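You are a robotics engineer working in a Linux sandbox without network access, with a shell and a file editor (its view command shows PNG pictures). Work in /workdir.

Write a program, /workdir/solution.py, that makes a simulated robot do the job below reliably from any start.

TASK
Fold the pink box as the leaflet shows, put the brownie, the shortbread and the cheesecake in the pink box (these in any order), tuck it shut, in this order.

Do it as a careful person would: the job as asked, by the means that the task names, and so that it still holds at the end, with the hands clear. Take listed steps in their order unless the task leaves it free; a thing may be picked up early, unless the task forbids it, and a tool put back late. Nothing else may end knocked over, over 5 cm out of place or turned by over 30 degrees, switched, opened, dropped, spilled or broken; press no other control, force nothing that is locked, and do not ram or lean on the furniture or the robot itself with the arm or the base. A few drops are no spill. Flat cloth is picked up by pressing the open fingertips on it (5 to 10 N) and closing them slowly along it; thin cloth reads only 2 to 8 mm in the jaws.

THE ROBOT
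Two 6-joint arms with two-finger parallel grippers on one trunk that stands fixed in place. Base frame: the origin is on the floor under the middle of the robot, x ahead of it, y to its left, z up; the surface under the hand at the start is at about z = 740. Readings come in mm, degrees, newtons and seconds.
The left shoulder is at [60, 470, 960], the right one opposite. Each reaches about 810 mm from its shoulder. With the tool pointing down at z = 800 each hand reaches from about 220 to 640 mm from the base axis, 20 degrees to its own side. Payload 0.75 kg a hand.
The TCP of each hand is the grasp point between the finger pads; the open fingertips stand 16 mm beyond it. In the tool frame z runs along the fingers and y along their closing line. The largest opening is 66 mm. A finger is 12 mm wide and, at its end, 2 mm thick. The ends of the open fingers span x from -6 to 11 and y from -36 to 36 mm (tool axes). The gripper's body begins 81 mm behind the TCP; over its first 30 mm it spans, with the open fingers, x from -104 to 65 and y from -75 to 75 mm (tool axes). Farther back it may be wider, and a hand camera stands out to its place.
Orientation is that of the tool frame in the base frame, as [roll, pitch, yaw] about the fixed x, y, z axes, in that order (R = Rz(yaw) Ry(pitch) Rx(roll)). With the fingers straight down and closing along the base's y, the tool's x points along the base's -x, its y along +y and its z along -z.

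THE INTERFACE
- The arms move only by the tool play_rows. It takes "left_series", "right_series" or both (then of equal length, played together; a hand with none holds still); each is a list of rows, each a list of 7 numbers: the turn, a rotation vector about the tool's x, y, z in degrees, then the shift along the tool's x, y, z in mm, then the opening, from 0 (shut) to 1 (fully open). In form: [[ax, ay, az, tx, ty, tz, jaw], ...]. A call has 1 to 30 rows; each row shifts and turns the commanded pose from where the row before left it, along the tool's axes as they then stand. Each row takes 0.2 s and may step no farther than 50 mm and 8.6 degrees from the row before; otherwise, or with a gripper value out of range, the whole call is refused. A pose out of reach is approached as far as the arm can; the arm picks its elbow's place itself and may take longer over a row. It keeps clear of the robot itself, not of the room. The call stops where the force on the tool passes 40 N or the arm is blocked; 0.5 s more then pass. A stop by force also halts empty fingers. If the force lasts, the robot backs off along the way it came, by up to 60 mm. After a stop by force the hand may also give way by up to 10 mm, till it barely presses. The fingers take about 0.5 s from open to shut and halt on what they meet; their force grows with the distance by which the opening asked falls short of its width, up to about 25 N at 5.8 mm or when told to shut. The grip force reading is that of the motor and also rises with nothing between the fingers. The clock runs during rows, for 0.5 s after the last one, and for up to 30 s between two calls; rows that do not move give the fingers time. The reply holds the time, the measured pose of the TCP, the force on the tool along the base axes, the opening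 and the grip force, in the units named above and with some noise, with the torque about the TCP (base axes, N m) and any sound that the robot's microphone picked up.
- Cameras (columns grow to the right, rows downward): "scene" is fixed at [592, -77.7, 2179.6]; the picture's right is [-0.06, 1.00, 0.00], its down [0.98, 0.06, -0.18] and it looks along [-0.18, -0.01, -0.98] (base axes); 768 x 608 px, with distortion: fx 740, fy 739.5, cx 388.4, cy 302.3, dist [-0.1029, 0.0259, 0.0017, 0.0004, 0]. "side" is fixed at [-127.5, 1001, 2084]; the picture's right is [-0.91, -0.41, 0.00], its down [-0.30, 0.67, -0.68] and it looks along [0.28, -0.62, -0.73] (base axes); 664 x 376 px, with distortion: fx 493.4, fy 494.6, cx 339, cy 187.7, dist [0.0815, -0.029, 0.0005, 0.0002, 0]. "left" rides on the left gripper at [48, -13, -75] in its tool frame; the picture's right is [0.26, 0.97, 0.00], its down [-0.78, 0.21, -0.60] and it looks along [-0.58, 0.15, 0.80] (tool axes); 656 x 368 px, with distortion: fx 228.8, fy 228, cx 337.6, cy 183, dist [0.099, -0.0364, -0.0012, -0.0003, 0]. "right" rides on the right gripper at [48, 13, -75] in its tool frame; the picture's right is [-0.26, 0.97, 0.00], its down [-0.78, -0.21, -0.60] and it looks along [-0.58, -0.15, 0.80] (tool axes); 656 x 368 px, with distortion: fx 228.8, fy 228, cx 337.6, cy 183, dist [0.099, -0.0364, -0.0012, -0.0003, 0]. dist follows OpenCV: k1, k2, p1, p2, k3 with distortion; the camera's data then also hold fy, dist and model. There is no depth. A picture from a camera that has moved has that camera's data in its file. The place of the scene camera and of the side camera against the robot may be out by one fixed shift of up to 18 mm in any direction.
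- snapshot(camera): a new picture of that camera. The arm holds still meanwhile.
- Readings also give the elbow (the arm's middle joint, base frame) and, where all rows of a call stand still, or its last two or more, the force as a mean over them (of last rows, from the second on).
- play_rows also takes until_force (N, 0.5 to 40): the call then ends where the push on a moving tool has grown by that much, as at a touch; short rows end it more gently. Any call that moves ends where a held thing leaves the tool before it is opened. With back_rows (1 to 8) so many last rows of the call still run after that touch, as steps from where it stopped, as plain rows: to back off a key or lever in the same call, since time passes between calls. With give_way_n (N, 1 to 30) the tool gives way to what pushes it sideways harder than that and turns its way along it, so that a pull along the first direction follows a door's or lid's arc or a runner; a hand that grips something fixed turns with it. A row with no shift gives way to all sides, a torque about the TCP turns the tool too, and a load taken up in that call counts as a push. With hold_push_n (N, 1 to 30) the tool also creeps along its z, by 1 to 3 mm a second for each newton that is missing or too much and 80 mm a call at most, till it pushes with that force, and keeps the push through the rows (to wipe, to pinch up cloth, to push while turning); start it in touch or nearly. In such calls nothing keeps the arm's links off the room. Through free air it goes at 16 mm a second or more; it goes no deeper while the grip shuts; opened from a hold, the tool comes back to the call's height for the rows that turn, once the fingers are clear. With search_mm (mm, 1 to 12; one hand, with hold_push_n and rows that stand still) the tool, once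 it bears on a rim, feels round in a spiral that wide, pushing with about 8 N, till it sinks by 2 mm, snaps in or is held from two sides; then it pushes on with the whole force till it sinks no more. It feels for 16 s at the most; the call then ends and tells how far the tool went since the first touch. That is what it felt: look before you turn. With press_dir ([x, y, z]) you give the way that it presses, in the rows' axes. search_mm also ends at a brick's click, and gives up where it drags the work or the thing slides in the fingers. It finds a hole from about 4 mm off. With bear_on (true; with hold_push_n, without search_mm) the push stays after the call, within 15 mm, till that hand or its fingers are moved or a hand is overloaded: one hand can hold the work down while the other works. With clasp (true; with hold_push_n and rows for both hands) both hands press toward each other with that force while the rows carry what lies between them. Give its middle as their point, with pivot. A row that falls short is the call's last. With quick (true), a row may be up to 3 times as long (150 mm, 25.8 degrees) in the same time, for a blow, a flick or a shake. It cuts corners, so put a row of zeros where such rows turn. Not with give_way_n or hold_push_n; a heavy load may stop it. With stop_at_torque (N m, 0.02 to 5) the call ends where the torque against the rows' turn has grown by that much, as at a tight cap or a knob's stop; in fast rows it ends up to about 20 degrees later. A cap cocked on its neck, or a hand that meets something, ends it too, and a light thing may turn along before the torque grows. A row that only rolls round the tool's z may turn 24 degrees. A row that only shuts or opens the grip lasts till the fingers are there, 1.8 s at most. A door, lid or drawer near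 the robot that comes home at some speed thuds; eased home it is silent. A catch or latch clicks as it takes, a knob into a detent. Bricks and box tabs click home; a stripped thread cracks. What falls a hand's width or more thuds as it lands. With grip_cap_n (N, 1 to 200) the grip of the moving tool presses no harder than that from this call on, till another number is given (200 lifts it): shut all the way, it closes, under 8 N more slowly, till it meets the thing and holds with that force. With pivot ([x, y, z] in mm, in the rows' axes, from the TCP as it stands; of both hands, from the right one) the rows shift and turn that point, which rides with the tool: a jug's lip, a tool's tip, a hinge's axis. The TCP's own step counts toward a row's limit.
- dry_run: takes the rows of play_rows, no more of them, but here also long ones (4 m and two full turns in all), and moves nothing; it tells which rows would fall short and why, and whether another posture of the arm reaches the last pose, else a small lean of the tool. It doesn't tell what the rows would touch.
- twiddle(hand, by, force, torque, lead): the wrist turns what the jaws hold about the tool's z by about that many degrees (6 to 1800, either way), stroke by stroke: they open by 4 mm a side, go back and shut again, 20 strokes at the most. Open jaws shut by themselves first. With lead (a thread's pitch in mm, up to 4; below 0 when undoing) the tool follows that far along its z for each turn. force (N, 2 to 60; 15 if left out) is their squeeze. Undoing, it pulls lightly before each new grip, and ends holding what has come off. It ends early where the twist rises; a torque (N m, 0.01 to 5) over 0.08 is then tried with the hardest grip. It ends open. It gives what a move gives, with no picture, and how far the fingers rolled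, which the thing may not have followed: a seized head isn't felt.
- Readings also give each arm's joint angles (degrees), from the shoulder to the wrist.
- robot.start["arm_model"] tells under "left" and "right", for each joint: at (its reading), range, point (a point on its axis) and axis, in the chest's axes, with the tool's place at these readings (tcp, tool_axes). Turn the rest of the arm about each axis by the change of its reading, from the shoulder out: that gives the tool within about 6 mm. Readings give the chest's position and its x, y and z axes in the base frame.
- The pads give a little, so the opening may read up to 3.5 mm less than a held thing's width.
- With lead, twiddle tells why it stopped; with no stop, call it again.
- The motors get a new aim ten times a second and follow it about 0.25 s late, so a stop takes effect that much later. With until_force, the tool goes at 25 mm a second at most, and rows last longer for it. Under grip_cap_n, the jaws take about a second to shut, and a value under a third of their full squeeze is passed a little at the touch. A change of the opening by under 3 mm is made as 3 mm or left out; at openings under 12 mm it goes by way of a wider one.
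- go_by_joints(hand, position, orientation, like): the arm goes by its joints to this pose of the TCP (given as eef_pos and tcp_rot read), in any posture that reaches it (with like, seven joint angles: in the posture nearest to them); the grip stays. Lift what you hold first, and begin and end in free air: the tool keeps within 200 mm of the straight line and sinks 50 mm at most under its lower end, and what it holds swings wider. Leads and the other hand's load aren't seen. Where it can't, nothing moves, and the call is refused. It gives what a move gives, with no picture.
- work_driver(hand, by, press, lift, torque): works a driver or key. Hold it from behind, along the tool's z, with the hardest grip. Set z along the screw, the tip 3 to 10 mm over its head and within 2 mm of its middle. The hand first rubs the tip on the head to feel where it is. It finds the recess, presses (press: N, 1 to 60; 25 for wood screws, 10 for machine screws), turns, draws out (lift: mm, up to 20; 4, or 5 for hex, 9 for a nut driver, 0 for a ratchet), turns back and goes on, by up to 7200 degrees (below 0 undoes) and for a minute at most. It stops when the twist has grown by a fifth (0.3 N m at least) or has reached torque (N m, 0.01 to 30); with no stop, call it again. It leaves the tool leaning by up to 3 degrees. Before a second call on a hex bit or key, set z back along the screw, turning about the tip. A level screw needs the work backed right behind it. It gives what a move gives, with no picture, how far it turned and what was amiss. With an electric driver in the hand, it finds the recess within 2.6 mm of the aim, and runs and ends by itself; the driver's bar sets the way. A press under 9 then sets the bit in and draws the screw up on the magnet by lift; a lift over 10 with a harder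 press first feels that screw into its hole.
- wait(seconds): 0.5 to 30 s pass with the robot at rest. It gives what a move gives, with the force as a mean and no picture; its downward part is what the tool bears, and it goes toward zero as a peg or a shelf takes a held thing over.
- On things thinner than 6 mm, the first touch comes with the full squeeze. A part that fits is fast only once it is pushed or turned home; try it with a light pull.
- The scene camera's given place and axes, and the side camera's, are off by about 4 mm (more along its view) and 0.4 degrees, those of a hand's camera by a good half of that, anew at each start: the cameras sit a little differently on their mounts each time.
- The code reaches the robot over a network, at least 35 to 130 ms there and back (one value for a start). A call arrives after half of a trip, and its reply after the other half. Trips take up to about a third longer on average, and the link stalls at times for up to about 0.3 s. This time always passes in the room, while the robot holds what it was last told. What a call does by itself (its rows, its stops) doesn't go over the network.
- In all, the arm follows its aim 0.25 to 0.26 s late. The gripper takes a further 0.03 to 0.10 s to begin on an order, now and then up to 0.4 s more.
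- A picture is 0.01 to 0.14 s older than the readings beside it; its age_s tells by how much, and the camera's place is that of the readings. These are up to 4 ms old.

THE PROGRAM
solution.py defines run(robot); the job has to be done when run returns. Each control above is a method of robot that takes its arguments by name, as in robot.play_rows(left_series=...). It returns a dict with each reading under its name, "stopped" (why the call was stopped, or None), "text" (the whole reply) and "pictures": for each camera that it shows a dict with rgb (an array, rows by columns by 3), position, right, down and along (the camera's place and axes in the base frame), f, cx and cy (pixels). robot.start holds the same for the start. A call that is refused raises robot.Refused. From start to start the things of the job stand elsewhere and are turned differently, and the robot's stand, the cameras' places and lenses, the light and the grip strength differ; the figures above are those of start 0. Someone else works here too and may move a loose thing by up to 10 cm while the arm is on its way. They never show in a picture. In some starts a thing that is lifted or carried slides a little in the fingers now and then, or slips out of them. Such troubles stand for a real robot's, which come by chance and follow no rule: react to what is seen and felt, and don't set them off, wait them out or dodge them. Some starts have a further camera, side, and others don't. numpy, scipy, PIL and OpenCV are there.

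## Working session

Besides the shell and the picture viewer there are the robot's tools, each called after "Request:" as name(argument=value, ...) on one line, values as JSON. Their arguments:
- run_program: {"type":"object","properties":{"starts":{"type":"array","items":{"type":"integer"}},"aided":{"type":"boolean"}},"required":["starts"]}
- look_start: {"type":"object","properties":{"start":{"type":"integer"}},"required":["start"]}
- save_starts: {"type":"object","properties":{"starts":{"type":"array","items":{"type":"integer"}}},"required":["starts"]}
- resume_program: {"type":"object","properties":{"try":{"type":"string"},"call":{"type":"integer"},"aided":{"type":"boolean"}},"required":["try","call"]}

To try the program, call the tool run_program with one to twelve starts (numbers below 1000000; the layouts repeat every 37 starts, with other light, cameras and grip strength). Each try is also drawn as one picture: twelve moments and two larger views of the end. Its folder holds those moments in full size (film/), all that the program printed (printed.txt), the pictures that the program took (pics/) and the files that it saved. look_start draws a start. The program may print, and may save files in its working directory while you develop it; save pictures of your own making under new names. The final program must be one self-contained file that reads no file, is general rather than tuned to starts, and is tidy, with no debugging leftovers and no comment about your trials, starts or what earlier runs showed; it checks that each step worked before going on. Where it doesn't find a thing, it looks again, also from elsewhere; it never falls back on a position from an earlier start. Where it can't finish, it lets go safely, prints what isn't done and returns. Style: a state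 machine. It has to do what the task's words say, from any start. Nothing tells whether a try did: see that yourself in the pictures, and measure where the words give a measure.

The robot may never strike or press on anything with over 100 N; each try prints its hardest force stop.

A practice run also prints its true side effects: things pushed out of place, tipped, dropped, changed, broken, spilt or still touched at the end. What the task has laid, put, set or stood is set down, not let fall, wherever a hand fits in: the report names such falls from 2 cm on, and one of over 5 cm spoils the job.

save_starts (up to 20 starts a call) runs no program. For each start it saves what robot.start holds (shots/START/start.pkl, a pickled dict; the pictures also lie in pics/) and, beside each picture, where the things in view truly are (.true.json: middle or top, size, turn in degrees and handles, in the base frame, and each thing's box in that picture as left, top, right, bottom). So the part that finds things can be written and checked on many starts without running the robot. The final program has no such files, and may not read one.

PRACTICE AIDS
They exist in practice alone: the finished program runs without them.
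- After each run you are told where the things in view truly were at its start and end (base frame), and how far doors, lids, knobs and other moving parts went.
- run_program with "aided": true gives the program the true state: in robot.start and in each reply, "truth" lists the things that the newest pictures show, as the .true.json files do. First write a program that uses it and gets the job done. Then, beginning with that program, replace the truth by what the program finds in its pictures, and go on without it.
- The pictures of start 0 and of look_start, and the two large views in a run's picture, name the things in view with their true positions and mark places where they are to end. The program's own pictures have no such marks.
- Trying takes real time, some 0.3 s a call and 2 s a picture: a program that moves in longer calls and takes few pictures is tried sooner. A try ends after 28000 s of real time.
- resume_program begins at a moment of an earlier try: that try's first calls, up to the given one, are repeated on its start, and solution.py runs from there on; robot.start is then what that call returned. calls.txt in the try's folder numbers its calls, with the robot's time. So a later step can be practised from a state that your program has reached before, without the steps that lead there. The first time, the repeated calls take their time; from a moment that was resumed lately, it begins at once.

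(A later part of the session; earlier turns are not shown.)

```bash
cd /workdir; cat src/e_eyes.py src/f_motion.py
```

```text
class Eyes:
    """Looks at the things from good viewpoints and keeps the room up to date."""

    def __init__(self, rig, room):
        self.rig, self.room = rig, room
        self.scene_error = np.eye(4)
        self.table = None                       # the scene camera's view of the table, without the arms
        self.touched = {}                       # the creases that the last stroke was to change

    def park(self, arm):
        pose = hand((280, -480 * arm.side, 1000), 0)
        if not np.allclose(arm.goal, pose):
            travel(self.rig, self.room, arm, Point(pose, WIDE))

    def overview(self):
        for arm in self.rig.arms:
            self.park(arm)
        self.table = self.rig.view()
        self.table.pose = self.scene_error @ self.table.pose
        return self.table

    def view_from(self, arm, eye, target, headings):
        """Takes a picture from as near to `eye` as the hand may go, its camera facing one of these headings."""
        things, outward = obstacles(self.rig, self.room, arm), heading(target - arm.shoulder)
        headings = sorted(headings, key=lambda looks: abs(wrap(looks - outward)))
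        inward = unit((arm.shoulder - eye) * (1, 1, 0))
        for back, up in sorted(product(range(0, 300, 20), (0, 40, 80, -40)), key=norm):
            for looks in headings:
                pose = viewing(arm, eye + back * inward + up * Z, target, looks)
                if arm.room(pose) > 4 and clearance(self.room, things, pose, WIDE) > 30:
                    return self.view_at(arm, pose)
        raise Trouble('the %s hand has no view there' % arm.name)

    def view_at(self, arm, pose):
        self.park(self.rig.left if arm is self.rig.right else self.rig.right)
        travel(self.rig, self.room, arm, Point(pose, WIDE), rest=2)
        return self.rig.view(arm)

    def blank_points(self):
        return apply(self.room.box, card_points(self.room.angles))

    def cluttered(self, spot):
        """The share of the table round a spot that does not show bare wood."""
        around = np.arange(-45, 46, 5.)
        bare = np.float32((self.table.wood > .4) & (self.table.wood > 2 * self.table.pink))
        return 1 - self.table.plan(bare, spot[0] + around, spot[1] + around, TABLE).mean()

    def find_box(self, view):
        box = find_box(view, self.room.angles, np.array([400., -150]), (300, 400), np.arange(0, 360, 4.), 6.)
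        if box is not None:
            x, y, turn = place_of(box)
            box = find_box(view, self.room.angles, np.array([x, y]), (12, 12), turn + np.arange(-4, 5), 2.)
        if box is None:
            raise Trouble('the box is not in sight')
        return box

    def find_cake(self, name):
        """Searches the table for a cake, from above and then with the left hand's camera."""
        cake = find_cake(self.table, name, np.array([470., 100]), (260, 380), mm=3.)
        for x, y in product((360, 520), (60, 200, 340)):
            if cake is None:
                spot = np.array([x, y, TABLE])
                view = self.view_from(self.rig.left, spot + 330 * Z, spot, (0, -90, 90))
                cake = find_cake(view, name, spot[:2], (160, 160), mm=2.)
        if cake is None:
            raise Trouble('the %s is not in sight' % name)
        return cake

    def survey(self):
        view = self.overview()
        self.room.box, self.room.leaflet = self.find_box(view), find_leaflet(view)
        self.room.cakes = {name: self.find_cake(name) for name in CAKES}
        self.room.table_from = np.vstack([self.blank_points(), self.room.cake_points()])[:, 0].min()
        return True

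    def calibrate(self):
        """Finds the arms' joint offsets and the cameras' seats from views of the flat blank."""
        room, sightings = self.room, []
        for arm in self.rig.arms[::-1]:
            outward, things = heading(room.box[:3, 3] - arm.shoulder), obstacles(self.rig, room, arm)
            for looks, lean, roll, ahead, height in ((-70, -3, -9, -30, 130), (0, -30, 0, -30, 150),
                                                     (70, -3, 9, -30, 130), (70, 9, -28, 10, 70), (0, 25, 0, -10, 70),
                                                     (-70, 9, 28, 10, 70), (-20, -9, 30, -60, 80),
                                                     (20, -9, -30, -60, 80)):
                for back in range(0, 400, 10):
                    pose = hand(room.box[:3, 3] + Rz(outward) @ (ahead - back, 0, height), outward + looks, lean, roll)
                    if arm.room(pose) > 4 and clearance(room, things, pose, WIDE) > 35:
                        sightings.append(sight_blank(self.view_at(arm, pose), room.box))
                        break
        sightings = [sighting for sighting in sightings if sighting]
        if any(sum(sighting[0].arm is arm for sighting in sightings) < 4 for arm in self.rig.arms):
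            self.survey()
            raise Trouble('too few views of the blank')
        box = calibrate(self.rig.arms, sightings, room.box)
        self.scene_error = frame((box - self.find_box(self.overview()))[:3, 3]) @ self.scene_error
        self.survey()
        room.box = box
        return True

    def look(self, arm, name, along=0.):
        """Two views of a panel, from either side of its crease, give the box's pose and its creases' angles."""
        room, panel = self.room, PANELS[name]
        if 'ear' in name:
            spot, out = np.array([93 * panel.out[0], 60 * PANELS[panel.parent].out[1], 30]), X
        elif name == 'base':
            spot, out = np.array([30, 0, 30]), X
        else:
            on_crease = panel.pivot + along * abs(panel.out[[1, 0, 2]])
            spot, out = apply(unfolded(room.angles)[name], on_crease + .4 * panel.width * panel.out), panel.out
        target, out = apply(room.box, spot), room.box[:3, :3] @ out
        eyes = sorted((target + 250 * Z + aside * out for aside in (-95, 95)),
                      key=lambda eye: norm(eye - arm.pose[:3, 3]))
        self.observe([self.view_from(arm, eye, target, heading(out) + np.array([0, 180])) for eye in eyes], name)

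    def look_at_cake(self, name, close=True):
        """Finds a cake with a hand's camera; with `close`, again from just above it."""
        room, height = self.room, 270
        for _ in range(5):
            was = room.cakes[name]
            arm = min(self.rig.arms, key=lambda arm: norm(was[:3, 3] - arm.shoulder) + 90 * (arm is self.rig.right))
            target = was[:3, 3] + 20 * Z
            view = self.view_from(arm, target + height * Z, target, heading(target - arm.shoulder) + np.array([0, 180]))
            boxed = abs(apply(inv(room.box), target)[:2]).max() < 90
            cake = find_cake(view, name, target[:2], (120, 120), TABLE + CARD * boxed, 2.)
            if cake is None:
                self.overview()
                room.cakes[name], height = self.find_cake(name), 270
                continue
            room.cakes[name] = cake
            if norm((cake - was)[:2, 3]) < 20:
                fine = find_cake(view, name, cake[:2, 3], (6, 6), cake[2, 3])
                room.cakes[name] = cake if fine is None else fine
                if not close or height < 200:
                    return
                height = 165
        raise Trouble('the %s is not in sight' % name)


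# ------------------------------------------------------------------------------------------------ doing a stroke
# A stroke is a function that moves the hands through `do`, in the frame of the thing worked on. It is first
# given a Rehearsal, which only checks reach and clearance, and then a Performance.
class Rehearsal:
    """Finds how much room a stroke leaves, in mm or the like, with its thing at `place`."""

    def __init__(self, rig, room, place, cake=None):
        self.left, self.right = rig.arms
        self.room, self.angles, self.place = room, room.angles, place
        self.things = np.vstack([room.cake_points(but=cake), room.standing_card()]) if cake else room.cake_points()
        self.margin, self.arms, self.last, self.clicks = np.inf, [], {}, 0

    def move(self, arm, way, **_):
        if arm not in self.arms:
            self.arms.append(arm)
        for point in map(as_point, way):
            gap = self.last[arm].gap if point.gap is None else point.gap
            self.last[arm] = Point(point.pose, gap)
            pose = self.place @ point.pose
            self.margin = min(self.margin, 3 * arm.room(pose))
            if self.margin > -20:
                points = hand_points(pose, gap)
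                low = points[points[:, 2] < TABLE + 4, 0]
                self.margin = min(self.margin, self.room.off_fixtures(points), off_hand(self.things, pose, gap) + 6,
                                  low.min(initial=np.inf) - self.room.table_from + 15)

    def together(self, ways, **_):
        for arm, way in ways.items():
            self.move(arm, way)

    def reach(self, arm, point):
        self.move(arm, [point])

    def convey(self, arm, start, end):
        self.move(arm, [raised(start, 30), raised(end, 30)])

    def slide(self, arm, to):
        self.place = to
        self.move(arm, [self.last[arm]])

    def wait(self, seconds):
        pass

    def width(self, arm, expected):
        return expected


class Performance:
    """Carries a stroke out on the thing at `place`."""

    def __init__(self, rig, room, place):
        self.rig, self.room, self.angles, self.place = rig, room, room.angles, place
        self.left, self.right = rig.arms
        self.wait = rig.wait

    @property
    def clicks(self):
        return self.rig.clicks

    def placed(self, point):
        pose, gap, force = as_point(point)
        return Point(self.place @ pose, gap, self.place[:3, :3] @ force)

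    def move(self, arm, way, **options):
        self.together({arm: way}, **options)

    def together(self, ways, **options):
        self.rig.move({arm: [self.placed(point) for point in way] for arm, way in ways.items()}, **options)

    def reach(self, arm, point):
        """Goes through free air to the point, and takes up what the soft joints miss it by."""
        travel(self.rig, self.room, arm, self.placed(point))
        self.rig.settle(arm)

    def convey(self, arm, start, end):
        """Takes a held cake from above `start` to above `end`, no higher than what it passes asks for."""
        start, end = self.place @ start, self.place @ end
        cakes = [pose[:2, 3] for pose in self.room.cakes.values() if not np.allclose(pose, self.place)]
        walls, way = self.room.standing_card()[:, :2], []
        for pose in [start] + arm.swing(start, end, 3):
            over_cake = np.interp(norm(np.reshape(cakes, (-1, 2)) - pose[:2, 3], axis=1).min(initial=999),
                                  (95, 125), (33, 12))
            over_wall = np.interp(norm(walls - pose[:2, 3], axis=1).min(initial=999), (60, 100), (70, 0))
            way.append(raised(pose, min(start[2, 3], end[2, 3]) + max(over_cake, over_wall) - pose[2, 3]))
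        self.rig.move({arm: way + [raised(end, 20)]}, step=20, turn=5, rest=1)
        self.rig.settle(arm, within=2)

    def slide(self, arm, to):
        """Slides the box, which the hand has hold of, over the table."""
        grip, hold, press = inv(self.place) @ arm.goal, inv(arm.pose) @ self.place, arm.aim.point.force
        aim = to
        for _ in range(3):
            pull = .4 * norm(press) * unit(((to - self.place) @ grip)[:3, 3])
            self.rig.move({arm: [Point(aim @ grip, None, press + pull)]}, step=14, turn=2.5, rest=1)
            self.room.box = self.place = on_table(*place_of(arm.pose @ hold))
            miss = place_of(inv(self.place) @ to)
            if norm(miss[:2]) < 5 and abs(miss[2]) < 1.5:
                break
            aim = to @ inv(self.place) @ aim
        self.rig.move({arm: [Point(self.place @ grip, None, press)]}, step=8)

    def width(self, arm, expected):
        return arm.width


def obstacles(rig, room, arm):
    other = rig.left if arm is rig.right else rig.right
    return np.vstack([room.standing_card(), room.cake_points(), hand_points(other.goal, other.width)])


def clearance(room, things, pose, gap):
    points = hand_points(pose, gap)
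    return min(off_hand(things, pose, gap), room.off_fixtures(points), points[:, 2].min() - TABLE)


def travel(rig, room, arm, point, rest=1):
    """Takes the empty hand to a point by the lowest way that keeps it clear of everything."""
    things, (start, start_gap, _), (end, gap, _) = obstacles(rig, room, arm), arm.aim.point, point

    def away(pose, height, back):
        """Straight ways out of a pose: back along the fingers, then up."""
        way = [pose @ frame(-back * Z)]
        way.append(raised(way[0], max(0, TABLE + height - way[0][2, 3])))
        while arm.room(way[1]) < 1 and norm(way[1][:3, 3] - arm.shoulder) > 350:
            way[1] = frame(10 * unit(arm.shoulder - way[1][:3, 3])) @ way[1]
        return way

    def worst(corners, gaps):
        """Least clearance along a way; near its ends only what they have themselves is asked for."""
        least = np.inf
        for A, B, opening in zip(corners, corners[1:], gaps):
            for t in sweep(0, 1, 20 / (norm((B - A)[:3, 3]) + 20))[1:]:
                pose = between(A, B, t)
                near = min(own + .4 * norm((pose - T)[:3, 3]) for T, own in ends)
                least = min(least, 3 * arm.room(pose), clearance(room, things, pose, opening) + max(0, 25 - near))
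        return least

    ends = [(start, clearance(room, things, start, start_gap)), (end, clearance(room, things, end, gap))]
    ways = []
    for height, back in product((0, 60, 110, 170, 250, 330), (0, 45)):
        out, into = away(start, height, back), away(end, height, back)[::-1]
        if arm.ik(out[1]) is not None and arm.ik(into[0]) is not None:
            way = out + arm.swing(out[1], into[0]) + [into[1], end]
            gaps = [start_gap] * 2 + [gap] * (len(way) - 2)
            ways.append((worst([start] + way, gaps), way, gaps))
            if ways[-1][0] > min(22, 3 * arm.room(start) - 1, 3 * arm.room(end) - 1):
                break
    if not ways or max(way[0] for way in ways) < -3:
        raise Trouble('the %s hand has no free way' % arm.name)
    _, way, gaps = max(ways, key=lambda way: way[0])
    points = [Point(pose, opening) for pose, opening, before in zip(way, gaps, [start] + way)
              if not np.allclose(pose, before)]
    slow = [Point(between(points[-2].pose if len(points) > 1 else start, end, t), gap) for t in (.5, .8)]
    rig.move({arm: points[:-1] + slow + [point]}, rest=rest)
```

```bash
cd /workdir; cat src/g_strokes.py
```

```text
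# ------------------------------------------------------------------------------------------------ the strokes
HINGE = np.array([0, CARD / 2])
FIRM = 200                                      # a grip without a cap


def sprung(angle):
    """Where a crease comes to rest after it was held at this angle."""
    return .62 * angle - 4


def chain(*links):
    """The point that lies at the end of these (length, angle) links from a crease."""
    return HINGE + sum(polar(*link) for link in links)


def outer_face(angle):
    return polar(CARD / 2, angle - 90)


class Section:
    """Hand poses in an upright plane across a panel's crease, with the jaws closing in that plane.

    Points and forces are (outward, up) from the foot of the crease. `side` picks the way that the camera faces,
    and the fingers point `lean` degrees that way."""

    def __init__(self, name, along, side, lean=0.):
        panel = PANELS[name]
        self.origin = panel.pivot * (1, 1, 0) + along * abs(panel.out[[1, 0, 2]])
        self.out, self.side, self.lean = panel.out, side, lean

    def at(self, point, tilt, gap, finger=0., force=(0, 0)):
        """The hand's top leans outward by `tilt`. The fingertip at `point` is `finger` outward of the middle."""
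        pose = hand(self.origin + point[0] * self.out + point[1] * Z, heading(-self.out) - 90 * self.side,
                    self.lean, tilt * self.side, -finger * self.side)
        return Point(pose, gap, force[0] * self.out + force[1] * Z)

    def outer(self, point, tilt, gap, force=(0, 0)):
        return self.at(point, tilt, gap, gap / 2, force)

    def inner(self, point, tilt, gap, force=(0, 0)):
        return self.at(point, tilt, gap, -gap / 2, force)


def across_card(angles, name, spot, down, flip, slant):
    """Hand pose with the fingertips on both faces of a panel, at `spot` of the blank and pointing along `down`."""
    z, y = Rz(slant) @ np.r_[down, 0.], flip * Z
    return unfolded(angles)[name] @ frame((*spot, CARD / 2), np.stack([np.cross(y, z), y, z], 1)) @ frame(-4 * X)


def pinch(do, arm, at):
    """Pinches card. `at(lift, gap)` is the hand drawn back by `lift` from the pinch."""
    do.reach(arm, at(32, 30))
    do.move(arm, [at(0, 30), at(0, 0)], step=10, rest=2, grip=FIRM)
    if do.width(arm, CARD) < .8:
        raise Trouble('the %s hand missed the card' % arm.name)


def let_go(do, arm, at):
    do.move(arm, [at(0, 0), at(0, 28), at(0, 28), at(0, 28), at(45, 28)], step=12)


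def on_wall(do, name, along, side, lean):
    """A pinch from above on a standing wall."""
    cut, angle = Section(name, along, side, lean), do.angles[name]
    inset = (-3.3, 0) if name == 'front' else (0, 0)
    return lambda lift, gap: cut.at(chain((27 + lift, angle)) + inset, 90 - angle, gap)


def pin(do, arm, pose, gap, force):
    do.reach(arm, Point(raised(pose, 12), gap))
    do.move(arm, [raised(pose, 1), Point(pose, gap, -force * Z)], step=4)


def unpin(do, arm, pose):
    do.move(arm, [pose, raised(pose, 7), raised(pose, 14)], step=7)


def drag(do, spot, looks, lean, to):
    """Slides the blank under the open fingertips."""
    pose = hand((*spot, CARD), looks, lean)
    pin(do, do.right, pose, WIDE, 9)
    do.slide(do.right, to)
    unpin(do, do.right, pose)


def carry(do, name, along, side, lean, to):
    """Slides the box by one of its walls."""
    arm, at = do.left if name == 'front' else do.right, on_wall(do, name, along, side, lean)
    pinch(do, arm, at)
    do.slide(arm, to)
    let_go(do, arm, at)


def prise(do, name, along, side, lean):
    """Lifts a flat panel's edge: one finger pins the card behind the crease, the other bears on the cut edge,
    and the hand rocks back over the first."""
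    arm, cut = do.right, Section(name, along, side, lean)
    width = INNER if name == 'inner' else PANELS[name].width
    span, press, top = min(62, width + 9), 20, 44

    def pinning(tilt, gap, force=(0, 0), lift=0):
        return cut.at((width - span - 3, CARD + lift), tilt, gap, -span / 2, force)

    do.reach(arm, cut.outer((width + 8, 12), 6, span))
    do.move(arm, [cut.outer((width + 8, 1), 6, span), cut.outer((width + 8, 0), 6, span, (0, -3)),
                  cut.outer((width - 3, 0), 6, span, (-3, -3)), pinning(3.3, span, (-3, -6)),
                  pinning(3.3, span, (-3, -press))], step=4)
    do.move(arm, [pinning(tilt, 0, (-6, -press)) for tilt in [3.3] * 3 + list(sweep(3, -.75, .25))], grip=12)
    gap = max(0, do.width(arm, width) - 10)
    for tilt in sweep(-20, -top, 8):
        do.move(arm, [pinning(tilt, gap, (-6, -press))], turn=4, grip=12)
    do.wait(6)
    do.move(arm, [pinning(-top, gap, (0, -6)), pinning(-top, WIDE, (0, -3)), pinning(-top, WIDE, (0, -3)),
                  pinning(-top, WIDE, lift=6), pinning(-top / 2, WIDE, lift=50)], step=12)


def scoop(do, name, along, side, lean, top):
    """Slips a finger under a lifted edge, pinches the panel and bends it over to `top`."""
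    arm, cut, span = do.right, Section(name, along, side, lean), 44
    if name == 'inner':
        start, lag = max(10, sum(do.angles[part] for part in ('front', 'rim', 'inner'))), 5
    else:
        start = do.angles[name]
        lag = np.interp(start, (8, 14, 25), (25, 15, 0))          # a low panel stays slanted in the pinch
    entry = np.interp(start, (45, 75), (75, 85))

    def edge(angle):
        if name != 'inner':
            return chain((PANELS[name].width, angle))
        front = np.interp(angle, (start, top - lag), (0, 6))
        return chain((WALL, front), (RIM, (angle + front) / 2), (INNER, angle)) - (WALL + RIM, 0)

    lip = edge(start) + outer_face(start)
    depth = min(24, (lip[1] - min(2.5, lip[1] / 3)) / sin(entry))
    inside, z = lip - polar(depth, entry) + (-4, .5)
    graze = (0, -1.5 if z < 1 else 0)

    def under(out, gap, lift=0., force=(0, 0)):
        return cut.outer((out, z + lift), 90 - entry, gap, force)

    def holding(angle, gap=0, lift=0):
        return cut.at(edge(angle - lag) - polar(depth, angle) + (0, lift), 90 - angle, gap)

    do.reach(arm, under(lip[0] + 12, span, 12))
    do.move(arm, [under(lip[0] + 12, span, .5), under(lip[0] + 10, span, 0, graze), under(inside, span, 0, graze)],
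            step=4)
    do.move(arm, [under(inside, gap) for gap in sweep(span - 4, 20, 4)], step=10, grip=FIRM)
    do.move(arm, [Point(between(under(inside, 20).pose, holding(entry).pose, t), max(0, 20 - 30 * t))
                  for t in sweep(.125, 1, .125)], step=10, rest=2)
    if do.width(arm, CARD) < .8:
        raise Trouble('the %s slipped out of the pinch' % name)
    do.move(arm, [holding(angle) for angle in sweep(entry, top, 5)], step=10)
    do.wait(10)
    rest = sprung(top - lag) + lag - (8 if name == 'inner' else 0)
    do.move(arm, [holding(angle) for angle in sweep(top - 7, rest, 7)]
            + [holding(rest, 26), holding(rest, 26), holding(rest, 26, 45)], step=14)


def flatten(do, name, along, side, lean):
    """Lays a standing wing nearly flat on the lid, so that it springs back no farther than upright."""
    arm, cut, press = do.right, Section(name, along, side, lean), 20

    def pinning(tilt, gap, force=press, lift=0):
        return cut.inner((-49, CARD + lift), -tilt, gap, (0, -force))

    way = [pinning(*step) for step in ((12, 65), (20, 62), (26, 57), (30, 48), (30, 40), (30, 32), (30, 25), (30, 22))]
    do.reach(arm, pinning(3, WIDE, 0, 14))
    do.move(arm, [pinning(3, WIDE, 0, 1), pinning(3, WIDE)], step=4, grip=FIRM)
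    do.move(arm, way, turn=3, rest=3)
    do.wait(10)
    do.move(arm, way[-2:1:-1] + [pinning(20, WIDE), pinning(12, WIDE, 0), pinning(12, WIDE, 0, 10),
                                 pinning(12, WIDE, 0, 55)], step=12)


def turn_ear(do, name, flip, slant, top):
    """Pinches an ear from above and swings it in to `top`."""
    u, v = PANELS[name].out[0], PANELS[PANELS[name].parent].out[1]

    def holding(angle, lift=0, gap=0):
        spot = (u * 137, v * (123 + lift))
        return Point(across_card({**do.angles, name: angle}, name, spot, (0, -v), flip, slant), gap)

    pinch(do, do.right, partial(holding, do.angles[name]))
    do.move(do.right, [holding(angle) for angle in sweep(do.angles[name], top, 6)], step=12)
    do.wait(10)
    do.move(do.right, [holding(angle) for angle in sweep(top - 7, sprung(top), 7)], step=14)
    let_go(do, do.right, partial(holding, sprung(top)))


def steadied(do, stroke, along):
    """Does a stroke with the right hand while the left one holds the front wall."""
    at = on_wall(do, 'front', along, -1, 10)
    pinch(do, do.left, at)
    stroke(do)
    let_go(do, do.left, at)


def lift_front(do):
    """Lifts the front wall off the table by the standing inner wall."""
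    cut = Section('front', 68, -1, 8)
    start, bend, top, rest = do.angles['front'], do.angles['rim'] + do.angles['inner'], 50, 23

    def holding(front, inner, lift=0, gap=0, force=(0, 0)):
        return cut.at(chain((WALL + RIM, front), (INNER - 22 + lift, inner)), 90 - inner, gap, 0, force)

    pinch(do, do.left, partial(holding, start, start + bend))
    do.move(do.left, [holding(front, np.interp(front, (start, top), (start + bend, 102)), force=polar(3, front + 90))
                      for front in sweep(start, top, 5)], step=10)
    do.wait(4)
    let_go(do, do.left, partial(holding, rest, rest + bend))
    return rest


def lock_front(do):
    """Raises the front wall, rolls the inner wall over it and presses the tabs into their slots."""
    left, right, cut = do.left, do.right, Section('front', 68, -1, 10)

    def under(front, force=0):
        return cut.outer(chain((46, front)) + outer_face(front), 38, WIDE, polar(force, front + 90))

    def astride(inner, outer, force=(0, 0)):
        across = np.subtract(outer, inner)
        return cut.outer(outer, -heading(across), norm(across), force)

    def squeezing(gap, lift=0):
        return Section('front', 66, -1, 24).at((-3.1, 28 + lift), 0, gap)

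    def on_rim(z, force=0, u=105):
        return Point(hand((u, -45, z), 270, 0, 54), 0, -force * Z)

    base = hand((-39, -30, CARD), -6, 24)
    pin(do, right, base, 33, 20)
    if do.angles['front'] < 60:
        front = do.angles['front'] if do.angles['front'] > 18 else lift_front(do)
        beside = polar(58, front) + (12, -16)
        beside[1] = max(1, beside[1])
        do.reach(left, cut.outer(beside + (15, 15), 38, WIDE))
        do.move(left, [cut.outer(beside + (6, 0), 38, WIDE), under(front - 8)]
                + [under(angle, 3) for angle in sweep(front - 3, 89, 4)], step=8)
    else:
        do.reach(left, cut.outer((14, 56), 38, WIDE))
        do.move(left, [cut.outer((10, 46), 38, WIDE), under(89, 3)], step=6)
    do.move(left, [astride((-32.6, 78), (.9, 48), (-3, 0))], step=8, rest=2)
    do.move(left, [astride((-34.6, 58), (.9, 44), (-3, -3))], step=5, turn=3)
    do.move(left, [astride((-32.6, 40), (1.4, 38), (-2, -6))], step=4, turn=3)
    do.move(left, [astride((-25, 28), (1.9, 28), (-1, -6))], step=2, rest=3)
    do.wait(5)
    do.move(left, [cut.at((-3.1, 30), 0, 0, 0, (0, -4))], step=3, rest=6)
    for _ in range(5):
        if do.width(left, 8) > 8.4:
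            do.wait(4)
    if not 5 < do.width(left, 8) < 12:
        do.move(left, [cut.at((-3.1, 30), 0, WIDE), cut.at((-20, 100), 20, WIDE)], step=8, rest=2)
        raise Trouble('the inner wall did not roll over')
    do.move(left, [cut.at((-3.1, 30), 0, 18), squeezing(18), squeezing(0)], turn=3, rest=10)
    unpin(do, right, base)
    do.move(right, [raised(base, 95)])
    do.reach(right, on_rim(105, u=20))
    do.move(right, [on_rim(80, u=90)])
    do.reach(right, on_rim(70))
    do.move(right, [on_rim(60), on_rim(57, 10)], step=3, rest=3)
    clicks = do.clicks
    for _ in range(4):
        if do.clicks < clicks + 2:
            do.move(right, [on_rim(52, 28)], step=3, rest=4)
            for grip in (FIRM, 12, 8, 5, 3):                      # the lighter the pinch, the farther the wall sinks
                do.move(left, [squeezing(0)], rest=15, grip=grip)
            do.move(right, [on_rim(51, 33)], step=3, rest=8)
    do.move(left, [squeezing(WIDE)], rest=3)
    if do.clicks < clicks + 2:
        do.wait(6)
    do.move(left, [squeezing(WIDE, 60)], step=12)
    do.move(right, [on_rim(54), on_rim(62), on_rim(80)], step=4)


def lid_point(back, lid, along=LID):
    """A point of the lid's outer face, in a section across the back wall's crease."""
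    return chain((WALL, back), (along, back + lid)) + outer_face(back + lid)


def lift_lid(do):
    """Lifts the flat lid by a wing, so that a finger can get under it."""
    def holding(back, lift=0, gap=0, force=0):
        pose = across_card({**do.angles, 'back': back, 'lid': 0}, 'near wing', (-250, 108 + lift), (0, -1), -1, 22)
        return Point(pose, gap, force * np.array([sin(back) - 2 * cos(back), 0, 2 * sin(back) + cos(back)]))

    pinch(do, do.right, partial(holding, do.angles['back'] + .8 * do.angles['lid']))
    do.move(do.right, [holding(back, force=1) for back in sweep(do.angles['back'], 45, 3)], step=14)
    do.wait(8)
    do.move(do.right, [holding(back) for back in sweep(45, 14, 4)], step=14)
    let_go(do, do.right, partial(holding, 14))


def raise_back(do):
    """Pushes the lid and the back wall up from below, a little past upright."""
    cut, start = Section('back', 0, 1, -8), do.angles['back'] + .8 * do.angles['lid']

    def under(back, away=(0, 0)):
        out, up = lid_point(back, 0) - polar(20, max(45, back))
        return cut.outer(np.add((out, max(4, up)), away), 45, WIDE)

    do.reach(do.right, under(start, (46, 8)))
    do.move(do.right, [under(start, (40, 0)), under(start)], step=10)
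    do.move(do.right, [under(back) for back in sweep(start, 96, 3)], step=14)
    do.wait(10)
    do.move(do.right, [under(back) for back in sweep(92, 36, 4)] + [under(36, (50, -15))], step=14)


def front_stick(point, force=(0, 0), tilt=45):
    """The shut left hand, reaching in over the front wall."""
    return Section('front', 0, -1, 10).at(point, tilt, 0, 2, force)


def brace_front(do):
    do.reach(do.left, front_stick((12, 30)))
    do.move(do.left, [front_stick((3.4, 28))], step=4)


def unbrace_front(do):
    do.move(do.left, [front_stick((14, 32)), front_stick((68, 70))], step=10)


def bend_lid(do):
    """Brings the lid nearly down once, so that it stays bent over."""
    cut, start = Section('back', 0, 1, -8), do.angles['back'] + .8 * do.angles['lid']

    def behind(back, lid, away=(0, 0)):
        tilt = np.interp(lid, (40, 80), (46, 40))
        return cut.at(lid_point(back, lid) - polar(25, max(116 - tilt, back + lid)) + away, tilt, 0, -2)

    brace_front(do)
    do.reach(do.right, behind(start, 0, (40, 0)))
    do.move(do.right, [behind(back, 0) for back in sweep(start - 2, 88, 3)], step=12)
    do.move(do.right, [behind(88, lid) for lid in sweep(0, 60, 2)], step=10)
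    unbrace_front(do)
    do.move(do.right, [behind(88, lid) for lid in sweep(60, 82, 2)], step=10)
    do.wait(10)
    do.move(do.right, [behind(88, lid) for lid in sweep(80, 0, 3)] + [behind(88, 0, (35, 10))], step=12)


def tuck(do):
    """The right hand sits astride the back corner and brings the lid down; the left one folds the flap inside."""
    left, right, cut = do.left, do.right, Section('back', 0, 1, -8)
    flap, top = do.angles['flap'], 112

    def astride(lid, away=(0, 0)):
        low, along = np.array([CARD / 2, 43.]), polar(1, 90 + lid)
        to_hinge = low - lid_point(90, lid, 0)
        high = (to_hinge @ along + np.sqrt((to_hinge @ along) ** 2 - to_hinge @ to_hinge + WIDE ** 2)) * along
        push = (-2 * (lid > 58), 0)
        return cut.outer(low + away, min(50, 180 - heading(high - to_hinge)), WIDE, push)

    def on_flap(lid, bend, away=(0, 0)):
        out, up = chain((WALL, 90), (LID, 90 + lid), (25, 90 + lid + bend)) + outer_face(90 + lid + bend)
        return front_stick(np.add((-out - 2 * 96.6, up), away), (-.06 * (bend - flap) * (not any(away)), 0))

    brace_front(do)
    do.reach(right, astride(0, (85, 0)))
    do.move(right, [astride(0, (30, 0))], step=8)
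    do.move(right, [astride(0)] + [astride(lid) for lid in sweep(44, 58, 2)], step=6)
    unbrace_front(do)
    do.move(right, [astride(lid) for lid in sweep(58, 71, 1)], step=6)
    do.move(left, [on_flap(71, flap, (45, 15))], step=20)
    do.move(left, [on_flap(71, flap, (10, 8))], step=10, rest=2)
    do.move(left, [on_flap(71, bend) for bend in sweep(flap, top, 5)], step=4, rest=2)
    for lids in (sweep(73, 77, 1), sweep(78, 82, 1)):
        do.together({left: [on_flap(lid, top) for lid in lids], right: [astride(lid) for lid in lids]}, step=10)
    do.move(left, [on_flap(82, top, away) for away in ((8, 0), (30, 10), (60, 50))], step=5)
    do.move(right, [astride(82, away)._replace(force=(0, 0, 0)) for away in ((10, 15), (40, 70))], step=8)


def press_lid(do):
    """Presses the lid down level with the rim."""
    def at(z):
        return front_stick((-25, z), tilt=20)

    do.reach(do.left, at(90))
    do.move(do.left, [at(70), at(51)], step=4, rest=10)
    do.move(do.left, [at(60), at(95)], step=6)


def cake_grasps(name):
    """Ways to take a cake, as (awkwardness, hand pose in the cake's frame, opening), the plainest first."""
    length, width, _ = CAKES[name]
    choices = product(range(0, 360, 90 if length == width else 180), (0, 10, -10, 20, -20, 30, -30),
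                      (0, 15, 30, 40, 46, -15, -30, -38), (0, 8, -8, 15, -15), (0, 10, -10, 18, -18))
    ranked = sorted((max(lean, -1.3 * lean) + 2 * abs(skew) + 4 * abs(roll) + 1.5 * abs(along),
                     turn, skew, lean, roll, along) for turn, skew, lean, roll, along in choices)
    own = shell(cake_block(name), 5)
    for awkwardness, turn, skew, lean, roll, along in ranked:
        gap = WIDE if skew or roll else min(WIDE, width + 16)
        tip = Rz(turn) @ (along * X + 10 * sin(lean) * Rz(skew) @ X) + max(4, 1 + gap / 2 * abs(sin(roll))) * Z
        pose = hand(tip, turn + skew, lean, roll)
        if hand_points(pose, gap)[:len(BODY_POINTS), 2].min() > 8 and all(
                off_hand(own, raised(pose, lift), gap) > 3 for lift in (0, 10, 20) if skew or roll):
            yield awkwardness, pose, gap


def move_cake(do, arm, name, grasp, gap, to):
    """Takes a cake in a light grip, carries it low and sets it down at `to`."""
    width, goal = CAKES[name][1], inv(do.place) @ to @ grasp
    squeeze = width - SQUEEZE
    do.reach(arm, Point(raised(grasp, 34), gap))
    do.move(arm, [grasp], step=8, rest=1)
    do.move(arm, [Point(grasp, squeeze)], rest=10, grip=SOFT)
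    held = do.width(arm, width)
    print('   grip', name, held) if isinstance(do, Performance) else None
    try:
        do.convey(arm, grasp, goal)
        do.move(arm, [raised(goal, 8), raised(goal, .5)], step=6, rest=2)
    except Trouble:
        do.convey(arm, inv(do.place) @ arm.goal, grasp)
        do.move(arm, [grasp, Point(grasp, gap), raised(grasp, 60)], step=8)
        raise
    print('   still', name, do.width(arm, width)) if isinstance(do, Performance) else None
    do.move(arm, [Point(raised(goal, .5), width + 8)], rest=3)
    do.move(arm, [raised(goal, 25), raised(goal, 75)], step=14)


SOFT, SQUEEZE = 3, 7
```

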